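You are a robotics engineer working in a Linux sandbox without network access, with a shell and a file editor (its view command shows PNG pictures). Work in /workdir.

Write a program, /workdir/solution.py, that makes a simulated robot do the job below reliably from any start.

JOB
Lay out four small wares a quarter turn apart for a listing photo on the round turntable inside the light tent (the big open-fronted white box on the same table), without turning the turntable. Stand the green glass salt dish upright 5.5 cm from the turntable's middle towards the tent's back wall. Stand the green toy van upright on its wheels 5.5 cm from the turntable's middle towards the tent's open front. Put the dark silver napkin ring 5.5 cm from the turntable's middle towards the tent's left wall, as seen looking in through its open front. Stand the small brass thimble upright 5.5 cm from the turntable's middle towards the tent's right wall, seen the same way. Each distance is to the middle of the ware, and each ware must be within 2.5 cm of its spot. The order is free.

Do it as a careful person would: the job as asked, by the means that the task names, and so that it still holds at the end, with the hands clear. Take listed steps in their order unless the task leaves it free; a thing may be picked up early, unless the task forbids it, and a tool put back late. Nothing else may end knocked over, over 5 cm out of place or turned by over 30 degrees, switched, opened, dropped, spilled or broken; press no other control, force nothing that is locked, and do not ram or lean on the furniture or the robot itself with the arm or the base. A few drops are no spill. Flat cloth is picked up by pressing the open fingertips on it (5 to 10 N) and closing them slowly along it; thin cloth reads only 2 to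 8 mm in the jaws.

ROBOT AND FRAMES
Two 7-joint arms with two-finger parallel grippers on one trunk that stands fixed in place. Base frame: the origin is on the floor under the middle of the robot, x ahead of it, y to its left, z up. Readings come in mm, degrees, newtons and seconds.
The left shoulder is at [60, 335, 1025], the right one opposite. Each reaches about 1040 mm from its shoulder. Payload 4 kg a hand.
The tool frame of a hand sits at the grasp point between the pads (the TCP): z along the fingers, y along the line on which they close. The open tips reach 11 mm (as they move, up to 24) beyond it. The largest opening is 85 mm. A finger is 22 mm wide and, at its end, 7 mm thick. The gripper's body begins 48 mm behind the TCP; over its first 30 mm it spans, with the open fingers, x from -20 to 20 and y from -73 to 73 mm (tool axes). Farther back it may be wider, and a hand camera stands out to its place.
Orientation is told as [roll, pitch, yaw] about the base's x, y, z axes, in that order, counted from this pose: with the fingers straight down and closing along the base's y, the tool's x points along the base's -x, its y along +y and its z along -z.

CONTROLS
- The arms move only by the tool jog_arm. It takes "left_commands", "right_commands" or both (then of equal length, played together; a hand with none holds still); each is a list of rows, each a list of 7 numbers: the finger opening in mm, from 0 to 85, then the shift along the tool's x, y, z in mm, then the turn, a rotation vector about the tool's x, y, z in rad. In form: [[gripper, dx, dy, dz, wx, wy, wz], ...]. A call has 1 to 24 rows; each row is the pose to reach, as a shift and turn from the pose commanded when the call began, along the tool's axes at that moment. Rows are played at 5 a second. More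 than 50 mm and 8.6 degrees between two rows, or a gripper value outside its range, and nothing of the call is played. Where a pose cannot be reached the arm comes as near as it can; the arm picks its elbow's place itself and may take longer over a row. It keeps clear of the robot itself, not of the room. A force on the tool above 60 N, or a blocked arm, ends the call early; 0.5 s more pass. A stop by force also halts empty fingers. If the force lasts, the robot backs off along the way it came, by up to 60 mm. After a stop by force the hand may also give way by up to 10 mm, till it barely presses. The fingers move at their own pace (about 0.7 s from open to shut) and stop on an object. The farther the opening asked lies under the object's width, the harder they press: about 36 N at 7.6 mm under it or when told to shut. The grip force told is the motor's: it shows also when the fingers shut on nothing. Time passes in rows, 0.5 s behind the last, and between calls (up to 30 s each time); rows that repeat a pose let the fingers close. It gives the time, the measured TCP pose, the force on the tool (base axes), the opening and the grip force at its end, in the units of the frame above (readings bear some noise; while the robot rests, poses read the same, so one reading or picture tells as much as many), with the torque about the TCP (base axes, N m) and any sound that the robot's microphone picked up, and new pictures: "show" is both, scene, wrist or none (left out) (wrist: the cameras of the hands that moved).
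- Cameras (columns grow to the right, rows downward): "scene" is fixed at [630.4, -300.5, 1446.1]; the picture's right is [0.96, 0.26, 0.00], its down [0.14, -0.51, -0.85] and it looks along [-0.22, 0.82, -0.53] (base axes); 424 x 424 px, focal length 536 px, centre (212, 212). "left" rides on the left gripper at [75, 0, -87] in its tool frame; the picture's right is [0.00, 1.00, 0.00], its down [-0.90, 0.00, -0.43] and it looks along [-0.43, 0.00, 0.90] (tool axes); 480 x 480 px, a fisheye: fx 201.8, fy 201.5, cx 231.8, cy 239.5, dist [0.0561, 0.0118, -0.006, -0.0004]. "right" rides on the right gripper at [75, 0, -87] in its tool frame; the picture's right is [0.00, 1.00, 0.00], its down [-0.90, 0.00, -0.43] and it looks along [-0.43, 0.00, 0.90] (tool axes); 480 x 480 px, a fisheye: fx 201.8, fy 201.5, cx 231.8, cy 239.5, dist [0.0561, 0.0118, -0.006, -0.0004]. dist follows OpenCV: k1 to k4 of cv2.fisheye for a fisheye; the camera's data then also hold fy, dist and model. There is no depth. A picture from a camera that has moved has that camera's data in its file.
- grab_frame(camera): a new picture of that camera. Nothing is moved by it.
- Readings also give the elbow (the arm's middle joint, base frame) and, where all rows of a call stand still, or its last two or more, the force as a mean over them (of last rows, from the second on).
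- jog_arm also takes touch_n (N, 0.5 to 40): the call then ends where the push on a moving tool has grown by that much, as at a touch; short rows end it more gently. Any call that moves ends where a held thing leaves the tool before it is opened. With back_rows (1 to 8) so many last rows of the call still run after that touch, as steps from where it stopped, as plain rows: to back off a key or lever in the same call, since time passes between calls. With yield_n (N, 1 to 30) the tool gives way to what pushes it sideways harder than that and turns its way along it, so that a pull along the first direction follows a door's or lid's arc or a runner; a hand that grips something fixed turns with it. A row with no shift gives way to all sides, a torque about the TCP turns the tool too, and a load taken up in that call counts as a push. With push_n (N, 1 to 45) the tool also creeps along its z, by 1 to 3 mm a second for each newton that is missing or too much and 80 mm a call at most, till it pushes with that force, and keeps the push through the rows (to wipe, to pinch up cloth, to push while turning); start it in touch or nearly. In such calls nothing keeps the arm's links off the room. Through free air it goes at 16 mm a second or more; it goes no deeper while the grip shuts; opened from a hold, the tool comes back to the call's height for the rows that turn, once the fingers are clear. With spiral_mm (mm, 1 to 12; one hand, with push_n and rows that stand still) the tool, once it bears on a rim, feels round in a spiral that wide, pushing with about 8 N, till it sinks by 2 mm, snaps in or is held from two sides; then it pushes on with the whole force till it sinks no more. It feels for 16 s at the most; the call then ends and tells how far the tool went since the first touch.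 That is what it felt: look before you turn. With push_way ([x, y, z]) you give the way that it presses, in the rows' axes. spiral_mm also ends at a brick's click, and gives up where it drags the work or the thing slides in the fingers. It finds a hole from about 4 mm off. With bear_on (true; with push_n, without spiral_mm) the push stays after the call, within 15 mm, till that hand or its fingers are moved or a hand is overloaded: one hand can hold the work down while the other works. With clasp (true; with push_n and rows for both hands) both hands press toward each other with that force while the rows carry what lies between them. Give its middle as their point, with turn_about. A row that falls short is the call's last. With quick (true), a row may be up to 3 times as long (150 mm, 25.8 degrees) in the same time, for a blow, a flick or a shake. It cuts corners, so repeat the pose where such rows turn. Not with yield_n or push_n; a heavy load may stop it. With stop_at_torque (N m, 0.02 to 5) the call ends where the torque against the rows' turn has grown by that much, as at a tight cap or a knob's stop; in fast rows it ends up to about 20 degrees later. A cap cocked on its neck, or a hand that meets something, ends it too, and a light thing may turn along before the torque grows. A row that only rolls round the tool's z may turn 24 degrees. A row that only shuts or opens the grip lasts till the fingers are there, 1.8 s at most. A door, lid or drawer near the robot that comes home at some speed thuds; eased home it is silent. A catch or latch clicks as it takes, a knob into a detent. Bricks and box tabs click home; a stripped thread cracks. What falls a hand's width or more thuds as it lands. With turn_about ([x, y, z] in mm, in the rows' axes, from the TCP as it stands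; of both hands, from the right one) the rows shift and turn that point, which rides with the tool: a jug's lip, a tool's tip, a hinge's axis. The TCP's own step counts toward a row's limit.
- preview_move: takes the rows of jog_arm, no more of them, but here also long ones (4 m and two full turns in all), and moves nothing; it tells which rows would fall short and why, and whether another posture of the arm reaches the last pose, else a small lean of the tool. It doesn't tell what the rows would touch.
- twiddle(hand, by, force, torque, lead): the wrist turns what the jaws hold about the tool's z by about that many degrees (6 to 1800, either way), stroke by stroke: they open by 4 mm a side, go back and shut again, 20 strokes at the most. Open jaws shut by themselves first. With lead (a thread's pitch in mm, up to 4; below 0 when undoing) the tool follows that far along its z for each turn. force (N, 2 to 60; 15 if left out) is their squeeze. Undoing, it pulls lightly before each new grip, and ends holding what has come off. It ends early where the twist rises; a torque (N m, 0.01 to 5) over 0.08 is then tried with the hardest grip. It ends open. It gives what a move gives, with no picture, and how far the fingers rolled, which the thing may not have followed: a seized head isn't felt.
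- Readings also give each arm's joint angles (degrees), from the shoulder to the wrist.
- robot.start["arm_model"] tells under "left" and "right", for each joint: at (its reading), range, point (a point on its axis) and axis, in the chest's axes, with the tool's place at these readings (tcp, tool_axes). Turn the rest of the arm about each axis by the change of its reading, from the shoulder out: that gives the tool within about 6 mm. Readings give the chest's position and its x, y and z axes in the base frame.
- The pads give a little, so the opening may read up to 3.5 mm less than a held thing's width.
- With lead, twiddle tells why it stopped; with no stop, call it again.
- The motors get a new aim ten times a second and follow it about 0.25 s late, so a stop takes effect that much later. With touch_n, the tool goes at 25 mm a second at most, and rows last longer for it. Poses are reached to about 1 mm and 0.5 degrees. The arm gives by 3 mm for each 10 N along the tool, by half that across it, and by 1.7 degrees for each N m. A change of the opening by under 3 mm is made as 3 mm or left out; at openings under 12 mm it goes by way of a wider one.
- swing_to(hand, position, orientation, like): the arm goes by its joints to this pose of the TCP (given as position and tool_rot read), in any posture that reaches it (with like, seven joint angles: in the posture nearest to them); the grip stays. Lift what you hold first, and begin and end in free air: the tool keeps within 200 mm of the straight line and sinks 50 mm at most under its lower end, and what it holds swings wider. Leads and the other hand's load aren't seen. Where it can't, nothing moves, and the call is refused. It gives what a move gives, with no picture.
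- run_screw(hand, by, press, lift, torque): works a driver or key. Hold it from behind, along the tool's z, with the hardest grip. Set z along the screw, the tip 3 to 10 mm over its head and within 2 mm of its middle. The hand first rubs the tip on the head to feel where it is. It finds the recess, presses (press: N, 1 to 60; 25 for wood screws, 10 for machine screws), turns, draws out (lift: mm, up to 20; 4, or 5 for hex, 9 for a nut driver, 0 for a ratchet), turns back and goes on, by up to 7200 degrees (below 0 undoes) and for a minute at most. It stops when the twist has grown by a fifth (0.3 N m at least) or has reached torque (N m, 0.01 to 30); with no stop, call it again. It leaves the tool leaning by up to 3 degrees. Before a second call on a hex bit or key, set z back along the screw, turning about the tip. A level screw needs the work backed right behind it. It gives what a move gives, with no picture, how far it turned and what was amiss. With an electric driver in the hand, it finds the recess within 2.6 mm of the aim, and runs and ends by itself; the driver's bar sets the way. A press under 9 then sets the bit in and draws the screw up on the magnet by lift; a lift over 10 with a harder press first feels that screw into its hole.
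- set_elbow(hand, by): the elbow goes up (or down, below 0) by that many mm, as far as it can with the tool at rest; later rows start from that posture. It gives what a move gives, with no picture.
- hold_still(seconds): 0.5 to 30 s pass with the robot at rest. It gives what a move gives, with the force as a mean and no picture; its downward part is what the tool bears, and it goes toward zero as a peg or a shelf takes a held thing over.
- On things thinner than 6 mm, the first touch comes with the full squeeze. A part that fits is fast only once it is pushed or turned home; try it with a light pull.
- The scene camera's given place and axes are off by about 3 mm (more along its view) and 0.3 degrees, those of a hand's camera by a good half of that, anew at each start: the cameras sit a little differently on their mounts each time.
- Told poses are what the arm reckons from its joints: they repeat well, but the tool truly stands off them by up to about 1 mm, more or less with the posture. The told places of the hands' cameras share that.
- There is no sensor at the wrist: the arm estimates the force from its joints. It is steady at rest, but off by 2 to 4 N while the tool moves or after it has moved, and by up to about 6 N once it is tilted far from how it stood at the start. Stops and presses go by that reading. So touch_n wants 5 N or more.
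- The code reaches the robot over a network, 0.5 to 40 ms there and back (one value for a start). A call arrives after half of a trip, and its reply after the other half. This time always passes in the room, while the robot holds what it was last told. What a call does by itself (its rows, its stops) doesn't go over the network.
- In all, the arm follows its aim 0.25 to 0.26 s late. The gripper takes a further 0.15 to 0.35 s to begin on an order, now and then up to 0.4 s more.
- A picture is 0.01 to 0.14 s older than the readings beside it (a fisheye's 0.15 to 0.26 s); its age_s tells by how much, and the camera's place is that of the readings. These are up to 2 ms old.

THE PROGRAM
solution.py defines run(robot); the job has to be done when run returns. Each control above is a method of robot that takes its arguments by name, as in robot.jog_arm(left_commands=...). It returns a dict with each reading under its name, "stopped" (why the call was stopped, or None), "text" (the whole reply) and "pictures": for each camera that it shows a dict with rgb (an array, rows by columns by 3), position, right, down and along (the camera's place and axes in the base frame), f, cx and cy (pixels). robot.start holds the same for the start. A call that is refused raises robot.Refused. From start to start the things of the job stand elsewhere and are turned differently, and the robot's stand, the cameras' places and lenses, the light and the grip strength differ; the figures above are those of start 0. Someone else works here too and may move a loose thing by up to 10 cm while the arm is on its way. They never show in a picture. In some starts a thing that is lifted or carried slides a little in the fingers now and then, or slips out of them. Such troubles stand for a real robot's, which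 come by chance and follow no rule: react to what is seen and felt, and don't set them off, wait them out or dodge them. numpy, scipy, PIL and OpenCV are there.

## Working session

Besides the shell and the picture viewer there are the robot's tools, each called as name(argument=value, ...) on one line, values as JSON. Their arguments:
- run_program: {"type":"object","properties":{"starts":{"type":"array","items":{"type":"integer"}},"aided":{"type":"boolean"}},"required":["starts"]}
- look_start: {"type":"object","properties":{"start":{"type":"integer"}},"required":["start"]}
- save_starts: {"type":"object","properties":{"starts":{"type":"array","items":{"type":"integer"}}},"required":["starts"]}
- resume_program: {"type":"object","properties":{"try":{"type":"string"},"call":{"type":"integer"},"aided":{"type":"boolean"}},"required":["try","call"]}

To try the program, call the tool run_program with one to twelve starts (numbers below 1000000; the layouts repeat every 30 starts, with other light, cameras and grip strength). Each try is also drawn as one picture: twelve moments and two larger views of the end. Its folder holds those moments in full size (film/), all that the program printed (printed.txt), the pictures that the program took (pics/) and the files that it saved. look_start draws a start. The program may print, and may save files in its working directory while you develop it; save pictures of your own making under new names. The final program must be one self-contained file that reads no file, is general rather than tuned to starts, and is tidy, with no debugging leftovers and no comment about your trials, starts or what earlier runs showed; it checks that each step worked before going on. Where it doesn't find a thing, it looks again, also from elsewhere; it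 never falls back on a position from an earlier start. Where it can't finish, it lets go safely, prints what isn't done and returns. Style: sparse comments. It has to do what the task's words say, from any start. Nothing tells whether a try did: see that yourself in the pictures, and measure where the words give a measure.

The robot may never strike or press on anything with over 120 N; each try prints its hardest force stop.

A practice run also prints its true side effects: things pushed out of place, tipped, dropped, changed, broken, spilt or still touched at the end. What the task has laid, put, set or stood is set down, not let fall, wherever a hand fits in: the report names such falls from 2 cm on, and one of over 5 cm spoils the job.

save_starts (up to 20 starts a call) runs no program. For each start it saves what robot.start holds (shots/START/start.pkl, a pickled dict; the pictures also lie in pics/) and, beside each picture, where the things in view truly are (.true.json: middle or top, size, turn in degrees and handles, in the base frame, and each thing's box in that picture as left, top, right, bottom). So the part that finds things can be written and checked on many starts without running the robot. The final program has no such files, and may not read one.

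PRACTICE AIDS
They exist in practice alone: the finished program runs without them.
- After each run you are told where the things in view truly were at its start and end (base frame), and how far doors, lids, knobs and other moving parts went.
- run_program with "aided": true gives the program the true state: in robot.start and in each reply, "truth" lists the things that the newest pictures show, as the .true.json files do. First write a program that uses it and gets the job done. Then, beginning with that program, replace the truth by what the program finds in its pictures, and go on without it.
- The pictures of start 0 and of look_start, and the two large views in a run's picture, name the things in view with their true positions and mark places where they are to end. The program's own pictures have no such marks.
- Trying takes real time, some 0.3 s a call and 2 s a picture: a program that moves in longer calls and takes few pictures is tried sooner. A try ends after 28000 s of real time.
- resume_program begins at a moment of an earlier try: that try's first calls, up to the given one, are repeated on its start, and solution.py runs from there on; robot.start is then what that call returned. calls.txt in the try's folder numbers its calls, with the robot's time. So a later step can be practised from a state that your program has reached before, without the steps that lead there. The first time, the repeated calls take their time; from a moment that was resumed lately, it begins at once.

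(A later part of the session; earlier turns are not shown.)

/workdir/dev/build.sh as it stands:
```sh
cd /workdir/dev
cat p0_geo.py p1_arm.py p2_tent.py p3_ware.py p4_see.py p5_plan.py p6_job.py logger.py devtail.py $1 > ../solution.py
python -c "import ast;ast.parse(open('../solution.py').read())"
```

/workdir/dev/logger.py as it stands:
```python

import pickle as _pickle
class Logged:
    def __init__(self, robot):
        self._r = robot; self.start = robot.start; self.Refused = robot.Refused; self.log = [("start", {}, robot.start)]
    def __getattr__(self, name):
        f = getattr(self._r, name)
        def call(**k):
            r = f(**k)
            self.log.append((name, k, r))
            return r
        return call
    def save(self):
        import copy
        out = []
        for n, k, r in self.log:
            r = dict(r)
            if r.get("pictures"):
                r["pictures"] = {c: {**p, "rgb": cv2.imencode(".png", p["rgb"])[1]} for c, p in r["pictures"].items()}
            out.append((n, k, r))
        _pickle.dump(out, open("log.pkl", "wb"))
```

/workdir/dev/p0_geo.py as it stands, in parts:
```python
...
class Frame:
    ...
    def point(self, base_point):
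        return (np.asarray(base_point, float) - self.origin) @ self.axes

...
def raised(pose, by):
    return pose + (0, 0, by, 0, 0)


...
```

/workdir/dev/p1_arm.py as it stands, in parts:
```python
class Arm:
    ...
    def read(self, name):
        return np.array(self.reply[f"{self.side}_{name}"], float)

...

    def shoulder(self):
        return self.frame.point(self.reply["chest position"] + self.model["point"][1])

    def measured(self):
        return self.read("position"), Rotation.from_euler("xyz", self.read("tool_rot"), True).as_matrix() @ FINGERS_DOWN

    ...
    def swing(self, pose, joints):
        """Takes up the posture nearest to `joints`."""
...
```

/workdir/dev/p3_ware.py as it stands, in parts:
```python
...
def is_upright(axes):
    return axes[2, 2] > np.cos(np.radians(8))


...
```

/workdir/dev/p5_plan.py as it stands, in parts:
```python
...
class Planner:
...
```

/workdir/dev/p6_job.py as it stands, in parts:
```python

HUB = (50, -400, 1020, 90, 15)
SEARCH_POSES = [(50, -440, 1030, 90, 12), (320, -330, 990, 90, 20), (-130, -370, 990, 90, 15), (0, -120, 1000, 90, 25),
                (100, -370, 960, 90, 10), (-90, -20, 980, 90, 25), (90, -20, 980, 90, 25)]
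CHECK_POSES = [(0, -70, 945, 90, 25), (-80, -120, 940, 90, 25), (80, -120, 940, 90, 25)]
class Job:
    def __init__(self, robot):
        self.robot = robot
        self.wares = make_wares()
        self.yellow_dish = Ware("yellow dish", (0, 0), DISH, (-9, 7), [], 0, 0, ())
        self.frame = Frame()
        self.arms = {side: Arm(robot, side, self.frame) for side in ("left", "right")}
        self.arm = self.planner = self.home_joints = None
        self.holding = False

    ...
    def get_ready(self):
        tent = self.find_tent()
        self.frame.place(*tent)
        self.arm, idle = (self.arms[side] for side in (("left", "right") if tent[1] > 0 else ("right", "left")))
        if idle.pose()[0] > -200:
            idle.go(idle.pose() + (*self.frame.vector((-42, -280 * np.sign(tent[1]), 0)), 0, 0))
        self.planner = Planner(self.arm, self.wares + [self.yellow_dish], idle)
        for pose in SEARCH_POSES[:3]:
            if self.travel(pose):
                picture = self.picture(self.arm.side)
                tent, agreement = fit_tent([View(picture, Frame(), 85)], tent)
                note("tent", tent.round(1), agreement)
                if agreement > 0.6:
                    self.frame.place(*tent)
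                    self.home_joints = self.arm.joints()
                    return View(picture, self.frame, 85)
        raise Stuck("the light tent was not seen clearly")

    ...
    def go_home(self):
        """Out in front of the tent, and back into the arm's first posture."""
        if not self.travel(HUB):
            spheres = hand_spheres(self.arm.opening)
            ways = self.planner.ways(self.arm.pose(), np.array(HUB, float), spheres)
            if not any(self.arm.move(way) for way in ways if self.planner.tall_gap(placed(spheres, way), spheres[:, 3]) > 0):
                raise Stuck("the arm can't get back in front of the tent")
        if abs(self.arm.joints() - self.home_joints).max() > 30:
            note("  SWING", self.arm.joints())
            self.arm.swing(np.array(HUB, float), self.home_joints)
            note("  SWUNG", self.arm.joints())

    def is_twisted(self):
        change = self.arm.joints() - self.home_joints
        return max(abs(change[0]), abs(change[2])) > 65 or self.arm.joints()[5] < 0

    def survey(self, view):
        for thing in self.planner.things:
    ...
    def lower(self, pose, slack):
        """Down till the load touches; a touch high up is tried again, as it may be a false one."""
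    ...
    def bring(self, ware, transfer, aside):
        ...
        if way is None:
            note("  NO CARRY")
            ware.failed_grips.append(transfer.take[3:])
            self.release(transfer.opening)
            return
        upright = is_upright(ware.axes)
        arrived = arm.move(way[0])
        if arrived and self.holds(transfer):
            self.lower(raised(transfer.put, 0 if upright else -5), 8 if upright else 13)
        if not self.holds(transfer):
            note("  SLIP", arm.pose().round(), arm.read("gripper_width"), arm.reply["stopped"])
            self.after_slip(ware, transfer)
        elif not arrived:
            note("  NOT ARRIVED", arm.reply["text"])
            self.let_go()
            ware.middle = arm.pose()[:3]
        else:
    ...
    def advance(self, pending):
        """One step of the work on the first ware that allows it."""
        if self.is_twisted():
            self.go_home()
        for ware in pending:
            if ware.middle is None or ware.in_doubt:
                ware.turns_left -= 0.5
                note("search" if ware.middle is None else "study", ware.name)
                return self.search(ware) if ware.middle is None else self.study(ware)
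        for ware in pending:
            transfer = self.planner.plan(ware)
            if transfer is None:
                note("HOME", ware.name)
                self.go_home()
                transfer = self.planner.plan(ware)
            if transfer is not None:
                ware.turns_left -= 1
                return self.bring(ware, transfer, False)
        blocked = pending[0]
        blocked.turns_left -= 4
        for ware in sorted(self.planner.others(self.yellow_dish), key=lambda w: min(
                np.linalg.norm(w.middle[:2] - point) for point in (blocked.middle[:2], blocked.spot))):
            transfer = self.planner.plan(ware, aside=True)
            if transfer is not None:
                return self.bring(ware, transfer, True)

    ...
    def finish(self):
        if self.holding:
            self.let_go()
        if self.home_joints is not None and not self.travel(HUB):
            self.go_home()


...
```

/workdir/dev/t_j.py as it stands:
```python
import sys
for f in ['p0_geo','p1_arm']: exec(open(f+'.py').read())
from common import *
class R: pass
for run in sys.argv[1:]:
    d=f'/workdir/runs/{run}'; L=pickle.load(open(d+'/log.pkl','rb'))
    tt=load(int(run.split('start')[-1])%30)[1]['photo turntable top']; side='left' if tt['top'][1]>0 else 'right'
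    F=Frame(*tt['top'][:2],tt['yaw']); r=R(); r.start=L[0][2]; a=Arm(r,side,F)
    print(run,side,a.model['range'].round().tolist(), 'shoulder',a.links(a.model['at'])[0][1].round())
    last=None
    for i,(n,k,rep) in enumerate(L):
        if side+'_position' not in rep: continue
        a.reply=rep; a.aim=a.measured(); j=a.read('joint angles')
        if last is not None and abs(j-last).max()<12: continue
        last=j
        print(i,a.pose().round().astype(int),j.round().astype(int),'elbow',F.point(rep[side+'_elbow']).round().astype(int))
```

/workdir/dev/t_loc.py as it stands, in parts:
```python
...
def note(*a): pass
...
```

```bash
cd /workdir/dev; grep -h "touch \[" ../runs/0{07,08,09,10,12}*/notes.txt | tr -s ' ' | cut -c1-60 | head -40; for r in 010_start201 010_start203 010_start207 010_start204 010_start202; do python t_j.py $r | sed -n '1p;$p' | cut -c1-20,140-; python t_j.py $r | sed -n '3p;$p'; done
```

```text
307 touch [-0.2 -0. 6. -0. 0.2] [-3.9 0.1 -1.4] stopped in r
372 touch [ 0.6 0.6 23.4 -0. -0.2] [-0.4 0.3 0.3] stopped in
373 touch [ 0.4 0.6 23.4 0.1 -0.2] [-0.4 0.3 -0.8] stopped i
102 touch [ 0.8 0.4 4.2 0.1 -0.1] [ 0.6 -0.9 0. ] stopped in
150 touch [-0.9 -0.8 1.8 -0.1 0. ] [-0.1 0.5 2.9] stopped in
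272 touch [0.3 0.1 5.2 0.1 0. ] [1.6 1.1 1.5] stopped in row
273 touch [ 0.3 -0. 5.2 0.1 0. ] [1.3 1. 2. ] stopped in row
 40 touch [-0.1 0.5 4.8 0.1 0.4] [2.3 0.4 0.4] stopped in ro
 86 touch [-0. -0.3 6.6 -0.3 0.2] [1.1 0. 1.3] stopped in ro
 87 touch [ 0.2 0.1 6.6 0.3 -0.1] [1.5 1.1 1.2] stopped in r
116 touch [-1.9 -1. 22.4 -0.2 -0.3] [0.7 0.1 0.6] stopped in
117 touch [-1.8 -0.7 22.4 -0.2 -0.3] [1. 0.4 0.3] stopped in
156 touch [ 0.3 -0.3 2. -0.1 -0.1] [1.3 1.3 1.9] stopped in 
271 touch [ 0. 0.4 2.7 0.2 -0.2] [2.1 1.3 0.9] stopped in ro
293 touch [ 0.4 -0.8 25.5 -0.1 0.1] [-1.6 -0.1 0.4] stopped 
294 touch [ 0.5 -0.8 25.5 -0.1 0.2] [-2.5 0.2 -1.5] stopped 
501 touch [-0.1 -0.7 3.2 0.2 0.1] [ 0.2 0.9 -1.8] stopped in
518 touch [-0.4 0.6 4.7 0. 0.1] [-1.7 0.2 1.3] stopped in ro
535 touch [ 0.4 -0.1 4.1 -0.2 0. ] [-1.1 -1.5 1.2] stopped i
583 touch [ 0.3 -0.1 4. 0.3 0.1] [-2.3 0. -0.6] stopped in r
634 touch [-0.6 0.1 5.2 -0.2 0.3] [-1.4 0. 1.6] stopped in r
 98 touch [-0.3 0.4 9.3 -0. 0.3] [-1.6 -1.3 -1.5] stopped in
 99 touch [-0.4 0.3 9.4 0. -0.1] [ 0.1 0.5 -0.5] stopped in 
 95 touch [-0.2 1. 9.8 0.1 0. ] [0.4 0.5 1.2] stopped in row
 96 touch [-0.4 0.5 9.8 0.1 0.1] [0.8 0.2 0.9] stopped in ro
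 43 touch [-0.3 0.1 5.1 -0.1 -0.1] [ 0.9 0.7 -0.5] stopped i
 20 touch [-0.2 -0.1 0.6 0.1 0. ] [ 0. -2. 2.8] stopped in r
010_start201 left [[lder [-216. -651. 1025.]
108 [  50 -398 1020 
2 [  49 -441 1033   90   12] [ 12   1  -3 110  12  64 -64] elbow [-209 -646 1446]
108 [  50 -398 1020   90   15] [-18   5 -32 109  18  60 -67] elbow [-202 -620 1444]
010_start203 left [[lder [-215. -601. 1025.]
86 [  52 -395 1020  
2 [  50 -439 1030   90   12] [ 20  -2  -3 113  12  65 -74] elbow [-225 -604 1445]
86 [  52 -395 1020   90   15] [-18   2 -38 112  17  61 -72] elbow [-211 -591 1445]
010_start207 right [ulder [ 125. -702. 1025.]
83 [  50 -398 1019  
1 [  51 -441 1030   90   12] [ -7 -13  15 122   9  60 -27] elbow [ 182 -774 1435]
83 [  50 -398 1019   90   15] [-66  -8 -33 120  -1  52 -11] elbow [ 103 -765 1441]
010_start204 right [ulder [ 172. -649. 1025.]
110 [  49 -401 1020 
1 [  50 -438 1034   90   12] [ 48 -22  37 123  25  70 -66] elbow [ 321 -638 1417]
110 [  49 -401 1020   89   15] [-71 -16 -45 122  -8  55 -16] elbow [ 122 -769 1427]
010_start202 left [[lder [-214. -650. 1025.]
86 [  44 -402 1020  
2 [  51 -442 1034   90   12] [ 23   1   8 110  12  64 -65] elbow [-209 -647 1446]
86 [  44 -402 1020   90   15] [-20   4 -33 110  17  59 -65] elbow [-205 -627 1445]
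```

```bash
cd /workdir/dev; python - <<'E'
s=open('p6_job.py').read()
s=s.replace('''HUB = (50, -400, 1020, 90, 15)
''','''HUB = (50, -400, 1020, 90, 15)
ELBOW_UP = np.array([0.0, -5, 0, 115, 12, 58, -50])
''').replace("and back into the arm's first posture","and into a posture with the elbow up").replace('''        if abs(self.arm.joints() - self.home_joints).max() > 30:''','''        if abs(self.arm.joints() - ELBOW_UP).max() > 45:''').replace("self.arm.swing(np.array(HUB, float), self.home_joints)","self.arm.swing(np.array(HUB, float), ELBOW_UP)").replace('''
    def is_twisted(self):
        change = self.arm.joints() - self.home_joints
        return max(abs(change[0]), abs(change[2])) > 65 or self.arm.joints()[5] < 0
''','').replace("                    self.home_joints = self.arm.joints()\n","").replace("self.planner = self.home_joints = None","self.planner = None").replace("if self.home_joints is not None and","if self.planner is not None and").replace("if self.is_twisted():","if self.arm.is_twisted():").replace("self.lower(raised(transfer.put, 0 if upright else -5), 8 if upright else 13)","self.lower(raised(transfer.put, 1 if upright else -5), 12)")
open('p6_job.py','w').write(s)
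s=open('p1_arm.py').read()
s=s.replace('''    def shoulder(self):''','''    def is_twisted(self):
        joints = self.joints()
        return abs(joints[2]) > 80 or joints[5] < 0

    def shoulder(self):''')
open('p1_arm.py','w').write(s)
E
cat > x_drop.py <<'E'

def truth_note(self, ware, tag):
    for n, k, r in self.robot.log[::-1][:12]:
        for t in r.get("truth") or []:
            p = self.frame.point(t.get("centre", (0, 0, 0)))
            if t["name"] in ware.name and "tilt" in t and not (p[0] > 340 and p[1] > -200):
                est = None if ware.middle is None else (ware.middle.round().astype(int).tolist(), round(np.degrees(np.arccos(ware.axes[2, 2].clip(-1, 1)))))
                return note("T", tag, ware.name[-4:], p.round().astype(int).tolist(), t["tilt"], "est", est)
    note("T", tag, ware.name[-4:], "no truth", ware.middle)
_study = Job.study
def study(self, ware):
    _study(self, ware); truth_note(self, ware, "study")
Job.study = study
_bring, _carry, _move = Job.bring, Planner.carry, Arm.move
H = dict(job=None, rng=None, count={}, ware=None, armed=False)
def bring(self, ware, transfer, aside):
    if H["rng"] is None:
        H["rng"] = np.random.default_rng(int(self.robot.start["pictures"]["scene"]["rgb"].sum()) + SEED)
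    H["job"], H["ware"] = self, ware
    H["armed"] = is_upright(ware.axes) and not aside and H["count"].get(ware.name, 0) < DROPS[ware.name[-3:]]
    _bring(self, ware, transfer, aside)
    H["armed"] = False
Job.bring = bring
def move(self, poses, **o):
    job = H["job"]
    if H["armed"] and job.holding and not o and len(poses) > 3 and np.linalg.norm(poses[-1, :2] - poses[0, :2]) > 40:
        H["armed"] = False
        fine = [i for i in range(1, len(poses) - 1) if -235 < poses[i, 1] < -60]
        if fine:
            ware = H["ware"]
            H["count"][ware.name] = H["count"].get(ware.name, 0) + 1; ware.turns_left = 14
            k = fine[0] + int(H["rng"].random() ** 1.5 * len(fine))
            cut, first = max(k - 2, 0), max(k - 12, 0)
            if first: _move(self, poses[:first])
            part = poses[first:k + 2].copy()
            part[:, :2] += H["rng"].uniform(-1, 1) * np.array([0, 8.0]) * (np.arange(len(part)) > 0)[:, None]
            rows = self.rows(part)
            self.opening = min(self.opening + 24, 85)
            for r in rows[cut - first:]: r[0] = self.opening
            self.reply = self.robot.jog_arm(**{f"{self.side}_commands": rows}, show="none")
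            self.aim = self.measured()
            note("TIP", ware.name[-4:], poses[k].round())
            return False
    return _move(self, poses, **o)
Arm.move = move
SEED, DROPS = 0, dict(ish=2, ing=2, ble=2, van=2)
E
sh build.sh x_drop.py
cat > show.sh <<'E'
for d in /workdir/runs/$1*; do echo == $(basename $d); grep -E "^ *[0-9]+ +(T |RESULT|SLIP|NO |NOT|HOME|SWING|search|.*aside)" $d/notes.txt | sed 's/green glass salt //; s/silver napkin //; s/brass //; s/toy //; s/stopped in row.*//; s/\.0//g; s/, /,/g; s/\. / /g; s/\[ */[/g' | tr -s ' ' | cut -c1-90; done
E
```

```text
(no output)
```

run_program(starts=[38,59,41], aided=true)

```text
start 38: the program ran to its end; ended at 419 s after 307 calls; force stops 0; side effects: none; picture: runs/013_start38/film.png
truly, at the start (base frame, mm): glass salt dish middle [428.0, 499.0, 814.0], turned 135.0 degrees; photo turntable top top [672.0, 643.0, 852.0], turned -45.0 degrees; silver napkin ring middle [380.0, 356.0, 812.0], turned -51.0 degrees; brass thimble middle [764.0, 260.0, 812.0], turned 60.0 degrees; toy van middle [581.0, 211.0, 817.0], turned -135.0 degrees; photo turntable middle [672.0, 643.0, 842.0], turned to -0.0 degrees (shut 0.0, open 180.0); tent light switch middle [432.0, 658.0, 836.0], turned to -7.0 degrees (shut -7.0, open 7.0); light tent middle [665.0, 637.0, 1015.0], turned -45.0 degrees; turntable switch middle [686.0, 403.0, 836.0], turned to -7.0 degrees (shut -7.0, open 7.0)
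truly, at the end (base frame, mm): glass salt dish middle [715.0, 684.0, 866.0], turned 88.0 degrees; photo turntable top top [672.0, 643.0, 852.0], turned -45.0 degrees; silver napkin ring middle [638.0, 684.0, 864.0], turned -103.0 degrees; brass thimble middle [714.0, 606.0, 864.0], turned -98.0 degrees; toy van middle [583.0, 207.0, 817.0], turned -130.0 degrees; photo turntable middle [672.0, 643.0, 842.0], turned to 0.0 degrees (shut 0.0, open 180.0); turntable switch middle [686.0, 403.0, 836.0], turned to -7.0 degrees (shut -7.0, open 7.0); tent light switch middle [432.0, 658.0, 836.0], turned to -7.0 degrees (shut -7.0, open 7.0); light tent middle [665.0, 637.0, 1015.0], turned -45.0 degrees
truly, parts that move: photo turntable turns from 0 (shut) to 180 (open) degrees: -0 at the start, -0 to 0.1 on the way, 0 at the end; tent light switch turns from -7 (shut) to 7 (open) degrees: -7 at the start, -7 to -7 on the way, -7 at the end; turntable switch turns from -7 (shut) to 7 (open) degrees: -7 at the start, -7 to -7 on the way, -7 at the end; ultraviolet box power switch turns from -7 (shut) to 7 (open) degrees: -7 at the start, -7 to -7 on the way, -7 at the end; ultraviolet box lid turns from 0 (shut) to 100 (open) degrees: -0 at the start, -0 to -0 on the way, -0 at the end
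Stopped: row 1 steps farther than a row can; nothing moved
Not done: toy van

start 59: the program ran to its end; ended at 899 s after 650 calls; force stops 0; side effects: salt dish tipped; trinket tipped; shoot car was dropped, not set down; glass salt dish was let fall 3 cm into its place; toy van was let fall 9 cm into its place; picture: runs/013_start59/film.png
truly, at the start (base frame, mm): glass salt dish middle [577.0, -382.0, 814.0], turned 46.0 degrees; photo turntable top top [608.0, -707.0, 852.0], turned -135.0 degrees; silver napkin ring middle [400.0, -461.0, 812.0], turned -133.0 degrees; brass thimble middle [143.0, -574.0, 812.0], turned -24.0 degrees; toy van middle [312.0, -619.0, 817.0], turned 135.0 degrees; photo turntable middle [608.0, -707.0, 842.0], turned to -0.0 degrees (shut 0.0, open 180.0); microwave timer dial middle [610.0, 124.0, 949.0], turned to -0.0 degrees (shut 0.0, open 300.0); tent light switch middle [622.0, -467.0, 836.0], turned to -7.0 degrees (shut -7.0, open 7.0); microwave door middle [467.0, 306.0, 993.0], turned to 0.0 degrees (shut 0.0, open 100.0); turntable switch middle [368.0, -722.0, 836.0], turned to -7.0 degrees (shut -7.0, open 7.0); light tent middle [602.0, -701.0, 1015.0], turned -135.0 degrees
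truly, at the end (base frame, mm): glass salt dish middle [502.0, -648.0, 852.0], turned -8.0 degrees; photo turntable top top [608.0, -707.0, 852.0], turned -135.0 degrees; silver napkin ring middle [646.0, -669.0, 864.0], turned -158.0 degrees; brass thimble middle [396.0, -495.0, 809.0], turned 51.0 degrees; toy van middle [425.0, -524.0, 817.0], turned 76.0 degrees; photo turntable middle [608.0, -707.0, 842.0], turned to 0.5 degrees (shut 0.0, open 180.0); turntable switch middle [368.0, -722.0, 836.0], turned to -7.0 degrees (shut -7.0, open 7.0); microwave door middle [467.0, 306.0, 993.0], turned to 0.0 degrees (shut 0.0, open 100.0); tent light switch middle [622.0, -467.0, 836.0], turned to -7.0 degrees (shut -7.0, open 7.0); light tent middle [602.0, -701.0, 1015.0], turned -135.0 degrees
truly, parts that move: photo turntable turns from 0 (shut) to 180 (open) degrees: -0 at the start, -0 to 0.5 on the way, 0.5 at the end; microwave timer dial turns from 0 (shut) to 300 (open) degrees: -0 at the start, -0 to -0 on the way, -0 at the end; tent light switch turns from -7 (shut) to 7 (open) degrees: -7 at the start, -7 to -7 on the way, -7 at the end; microwave door turns from 0 (shut) to 100 (open) degrees: 0 at the start, 0 to 0 on the way, 0 at the end; turntable switch turns from -7 (shut) to 7 (open) degrees: -7 at the start, -7 to -7 on the way, -7 at the end; ultraviolet box power switch turns from -7 (shut) to 7 (open) degrees: -7 at the start, -7 to -7 on the way, -7 at the end
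Not done: green glass salt dish, brass thimble, toy van

start 41: the program ran to its end; ended at 429 s after 362 calls; force stops 0; side effects: none; picture: runs/013_start41/film.png
truly, at the start (base frame, mm): glass salt dish middle [342.0, 468.0, 814.0], turned 46.0 degrees; photo turntable top top [672.0, 643.0, 852.0], turned -45.0 degrees; silver napkin ring middle [496.0, 453.0, 812.0], turned -135.0 degrees; brass thimble middle [743.0, 299.0, 812.0], turned 140.0 degrees; toy van middle [642.0, 320.0, 817.0], turned -135.0 degrees; photo turntable middle [672.0, 643.0, 842.0], turned to -0.0 degrees (shut 0.0, open 180.0); tent light switch middle [432.0, 658.0, 836.0], turned to -7.0 degrees (shut -7.0, open 7.0); light tent middle [665.0, 637.0, 1015.0], turned -45.0 degrees
truly, at the end (base frame, mm): glass salt dish middle [708.0, 683.0, 866.0], turned -105.0 degrees; photo turntable top top [672.0, 643.0, 852.0], turned -45.0 degrees; silver napkin ring middle [631.0, 683.0, 864.0], turned 36.0 degrees; brass thimble middle [709.0, 606.0, 864.0], turned 148.0 degrees; toy van middle [632.0, 608.0, 869.0], turned -135.0 degrees; photo turntable middle [672.0, 643.0, 842.0], turned to 0.2 degrees (shut 0.0, open 180.0); turntable switch middle [686.0, 403.0, 836.0], turned to -7.0 degrees (shut -7.0, open 7.0); tent light switch middle [432.0, 658.0, 836.0], turned to -7.0 degrees (shut -7.0, open 7.0); light tent middle [665.0, 637.0, 1015.0], turned -45.0 degrees
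truly, parts that move: photo turntable turns from 0 (shut) to 180 (open) degrees: -0 at the start, -0 to 0.2 on the way, 0.2 at the end; tent light switch turns from -7 (shut) to 7 (open) degrees: -7 at the start, -7 to -7 on the way, -7 at the end; turntable switch turns from -7 (shut) to 7 (open) degrees: -7 at the start, -7 to -7 on the way, -7 at the end; ultraviolet box power switch turns from -7 (shut) to 7 (open) degrees: -7 at the start, -7 to -7 on the way, -7 at the end; ultraviolet box lid turns from 0 (shut) to 100 (open) degrees: -0 at the start, -0 to -0 on the way, -0 at the end
All four wares are on their spots.
```

```bash
cd /workdir/dev; sh show.sh 013_start59; sh show.sh 013_start38;  sh show.sh 013_start41
```

```text
== 013_start59
 16 SLIP [-0 -95 906 90 30.] 72.4 None
 30 T study dish [-4,-145,844] 0 est ([-2,-145,844],0)
 42 SLIP [-1 -58 907 90 30.] 72.4 None
 56 T study dish [32,-118,852] 66 est ([32,-117,853],68)
 56 HOME dish
 57 SWING [-4.620e+01 -1.510e+01 -1.690e+01 1.256e+02 100e-01 5.390e+01
 70 SLIP [-55 -146 892 90 20.] 54 None
 84 T study ring [-62,-265,812] 180 est ([-60,-264,812],0)
 84 HOME dish
 97 SLIP [-55 -121 901 90 20.] 54.3 None
111 T study ring [-56,-158,842] 180 est ([-54,-157,842],0)
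111 HOME dish
129 HOME dish
144 SLIP [55 -181 908 90 20.] 33.5 None
158 T study mble [69,-248,809] 97 est ([71,-246,809],96)
158 HOME dish
159 SWING [92.8 24.6 145 127 -18.8 59.2 15.5]
170 SWING [-152.4 17.8 -139.2 124.3 23.1 58.5 -42.2]
180 T study mble [0,-302,809] 97 est ([1,-302,809],96)
180 HOME dish
198 T study mble [-1,-300,809] 97 est ([1,-299,809],96)
198 HOME dish
216 T study mble [-1,-302,809] 97 est ([0,-300,809],96)
216 HOME dish
234 T study mble [-1,-302,809] 97 est ([1,-301,809],96)
234 HOME dish
252 T study mble [-1,-300,809] 97 est ([0,-300,809],96)
252 HOME dish
270 T study mble [-1,-302,809] 97 est ([1,-301,809],96)
270 HOME dish
288 T study mble [0,-301,809] 97 est ([1,-300,809],96)
288 HOME dish
306 T study mble [0,-301,809] 97 est ([1,-300,809],96)
306 HOME dish
324 T study mble [-1,-302,809] 97 est ([0,-301,809],96)
324 HOME dish
338 SLIP [-0 -179 946 70 10.] 49.1 None
352 T study van [-1,-261,817] 0 est ([1,-259,817],0)
352 HOME dish
353 SWING [105 20.6 150.6 126.4 -12.3 57.2 6.2]
354 HOME van
355 ring aside [-56 0 864.] 66 [-56 -4 881 90 20.] [-120 -335 829 90 20.]
372 HOME dish
390 HOME dish
391 HOME van
392 ring aside [-55 0 864.] 66 [-55 -5 881 90 20.] [-120 -335 829 90 20.]
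409 HOME dish
427 HOME dish
428 HOME van
429 ring aside [-54 -0 864.] 66 [-54 -5 881 90 20.] [-120 -335 829 90 20.]
446 HOME dish
464 HOME dish
465 HOME van
466 ring aside [-54 1 864.] 66 [-54 -4 881 90 20.] [-120 -335 829 90 20.]
500 HOME van
501 ring aside [-55 0 864.] 66 [-55 -4 881 90 20.] [-120 -335 829 90 20.]
535 HOME van
536 ring aside [-55 -0 864.] 66 [-55 -5 881 90 20.] [-120 -335 829 90 20.]
570 HOME van
571 ring aside [-54 1 864.] 66 [-54 -4 881 90 20.] [-120 -335 829 90 20.]
605 HOME van
606 ring aside [-55 0 864.] 66 [-55 -5 881 90 20.] [-120 -335 829 90 20.]
== 013_start38
 16 SLIP [0 -137 906 90 30.] 72.4 None
 30 T study dish [8,-178,844] 0 est ([7,-178,844],0)
 42 SLIP [5 -130 905 90 30.] 72.4 None
 56 T study dish [5,-163,844] 0 est ([6,-165,844],0)
 85 SLIP [-55 -199 881 90 20.] 54.7 None
 99 T study ring [-47,-244,812] 0 est ([-47,-246,812],0)
111 SLIP [-55 -95 901 90 20.] 54.5 None
125 T study ring [-55,-132,842] 0 est ([-56,-132,842],0)
154 SLIP [261 -232 850 90 20.] 33.6 None
168 T study mble [284,-227,809] 97 est ([284,-229,809],96)
186 T study mble [120,-300,812] 0 est ([121,-301,812],0)
198 SLIP [55 -146 891 90 19.] 32.8 None
212 T study mble [39,-251,809] 97 est ([39,-251,809],96)
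217 SLIP [38 -260 849 50 20.] 8.4 
231 T study mble [37,-268,809] 97 est ([38,-268,809],96)
242 SWING [-44.3 9.9 -62.7 108.7 25.3 61.7 -73.5]
252 T study mble [40,-301,809] 97 est ([40,-301,809],96)
271 T study mble [40,-330,812] 0 est ([40,-330,812],0)
272 SWING [-5.2 4.4 -17.6 109.5 -163.6 -59.2 115.4]
== 013_start41
 16 SLIP [0 -198 883 90 30.] 72.8 None
 30 T study dish [-26,-245,822] 70 est ([-24,-246,823],68)
 47 T study dish [-81,-329,814] 0 est ([-81,-329,814],0)
 59 SLIP [-37 -275 878 118 30.] 45.6 
 73 T study dish [-60,-304,814] 0 est ([-59,-305,814],0)
 82 T study ring [14,-271,812] 0 est ([14,-271,812],0)
112 SLIP [-55 -153 883 90 20.] 53.5 None
126 T study ring [-56,-259,812] 180 est ([-56,-259,812],0)
138 SLIP [-55 -194 880 90 20.] 54 None
152 T study ring [-60,-230,812] 180 est ([-59,-231,812],0)
181 SLIP [277 -233 877 90 20.] 33.3 None
195 T study mble [298,-225,812] 0 est ([298,-225,812],0)
208 SLIP [55 -106 903 90 20.] 33.3 None
222 T study mble [61,-169,842] 0 est ([62,-170,842],0)
252 SLIP [-1 -190 891 90 15.] 48.7 None
266 T study van [15,-235,832] 19 est ([14,-235,832],21)
271 SLIP [8 -264 877 81 22.] 24.9 
285 T study van [22,-234,833] 20 est ([22,-232,832],18)
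302 T study van [40,-300,817] 0 est ([40,-301,817],0)
320 SLIP [0 -131 913 90 15.] 48.7 None
334 T study van [1,-177,847] 0 est ([0,-177,847],0)
```

```bash
cd /workdir/dev; tail -12 ../runs/013_start38/notes.txt | cut -c1-150; python t_log.py 013_start38 298 310 | cut -c1-200; python t_j.py 013_start38 | tail -5; grep -E "^(159|17[0-9]|18[0-9]|19[0-8]) " ../runs/013_start59/notes.txt | grep -v "locate\|no way" | cut -c1-150
```

```text
284   grip 19.6 35.2 [ 13.5  26.6  11.8 126.8  35.2  16.7 -81.4]
290    locate brass thimble 1 [(0.99, [54.0, 0.0, 864.0], 0)]
290   shift [-1.   0.5  0. ] 0
290 toy van  [ 242. -373.  817.] 61.0 [ 242. -375.  831.   90.   15.] [  0. -58. 883.  90.  15.]
293    locate toy van 1 [(0.96, [240.0, -373.0, 817.0], 0)]
293   shift [-2.5  0.1  0. ] 0.0
296    locate toy van 1 [(0.94, [240.0, -373.0, 817.0], 0)]
296   shift [0.1 0.1 0. ] 0.6
300    locate toy van 1 [(0.66, [239.0, -373.0, 817.0], 0), (-0.92, [239.0, -457.0, 817.0], 0)]
300   at grip [-0.5 -0.2  0. ]
301   grip 37.2 38.2 [ 17.7  40.1  -4.9  94.2  25.1  42.7 -83.8]
303   touch [ 0.4 -0.5 42.3  0.   0.1] [-0.9  1.3 -0.1] stopped in row 5 (left hand): the force on the tool changed by as much as was asked; the comma
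298 jog_arm n=6 t=409.2 [239.9, -373.6, 828.8, 89.4, 14.7] w=61.2 g=0.0 F=[-1.8, 1.3, -1.2]  []
300 grab_frame
301 jog_arm n=3 t=412.0 [240.0, -373.5, 829.3, 89.4, 14.8] w=37.2 g=38.2 F=[-1.9, 0.9, -1.0]  []
302 jog_arm n=13 t=413.4 [207.5, -354.9, 860.4, 89.4, 14.7] w=25.2 g=0.0 F=[-1.1, 0.6, -0.4] stopped in row 5 (left hand): the held thing left the tool; the comman []
303 jog_arm n=12 t=414.9 [207.9, -355.4, 857.3, 89.4, 14.8] w=49.1 g=0.3 F=[-1.6, 0.3, -0.1] stopped in row 5 (left hand): the force on the tool changed by as much []
304 jog_arm n=3 t=416.0 [207.0, -354.6, 857.4, 89.4, 14.8] w=75.2 g=0.1 F=[-1.6, 0.5, -0.7]  []
305 jog_arm n=4 t=417.4 [207.4, -355.0, 922.2, 89.4, 14.8] w=75.2 g=0.1 F=[-0.3, -0.7, -0.6]  []
306 jog_arm n=6 t=419.2 [50.0, -397.2, 1019.5, 89.8, 14.7] w=85.3 g=0.0 F=[-1.8, 0.6, 0.2]  []
274 [  41 -334  974   90   20] [  7  10   3 114  20  45 -62] elbow [-160 -607 1440]
277 [  40 -334  860   90   20] [ 10  22   7 125  32  23 -77] elbow [ -84 -559 1414]
285 [ 55  -4 901  90  20] [-22  49  -7  63  18  52 -35] elbow [ -93 -362 1304]
291 [ 243 -374  902   90   15] [ 16  34  -8  89  23  54 -80] elbow [  -6 -536 1372]
306 [  50 -397 1020   90   15] [  3   4  -8 110  15  59 -62] elbow [-193 -631 1445]
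159   SWING [ 92.8  24.6 145.  127.  -18.8  59.2  15.5]
170   SWING [-152.4   17.8 -139.2  124.3   23.1   58.5  -42.2]
171   SWUNG [ -4.6 -15.2  13.9 126.   12.6  55.9 -32.8]
171 study brass thimble
180 T study mble [0, -302, 809] 97 est ([1, -302, 809], 96)
180 HOME green glass salt dish
181 brass thimble  [   1. -302.  809.] 44.99999999999999 [   1. -306.  828.   87.    5.] [  -0. -305.  828.   90.    5.]
184   at grip False
185   grip 20.4 27.8 [-29.5  25.7  -6.4 123.   10.4  27.3 -33.1]
187   touch [-0.3 -0.3  5.2  0.1  0.1] [-0.7 -0.8 -0.5] stopped in row 13 (right hand): the force on the tool changed by as much as was asked; the com
189 study brass thimble
198 T study mble [-1, -300, 809] 97 est ([1, -299, 809], 96)
198 HOME green glass salt dish
```

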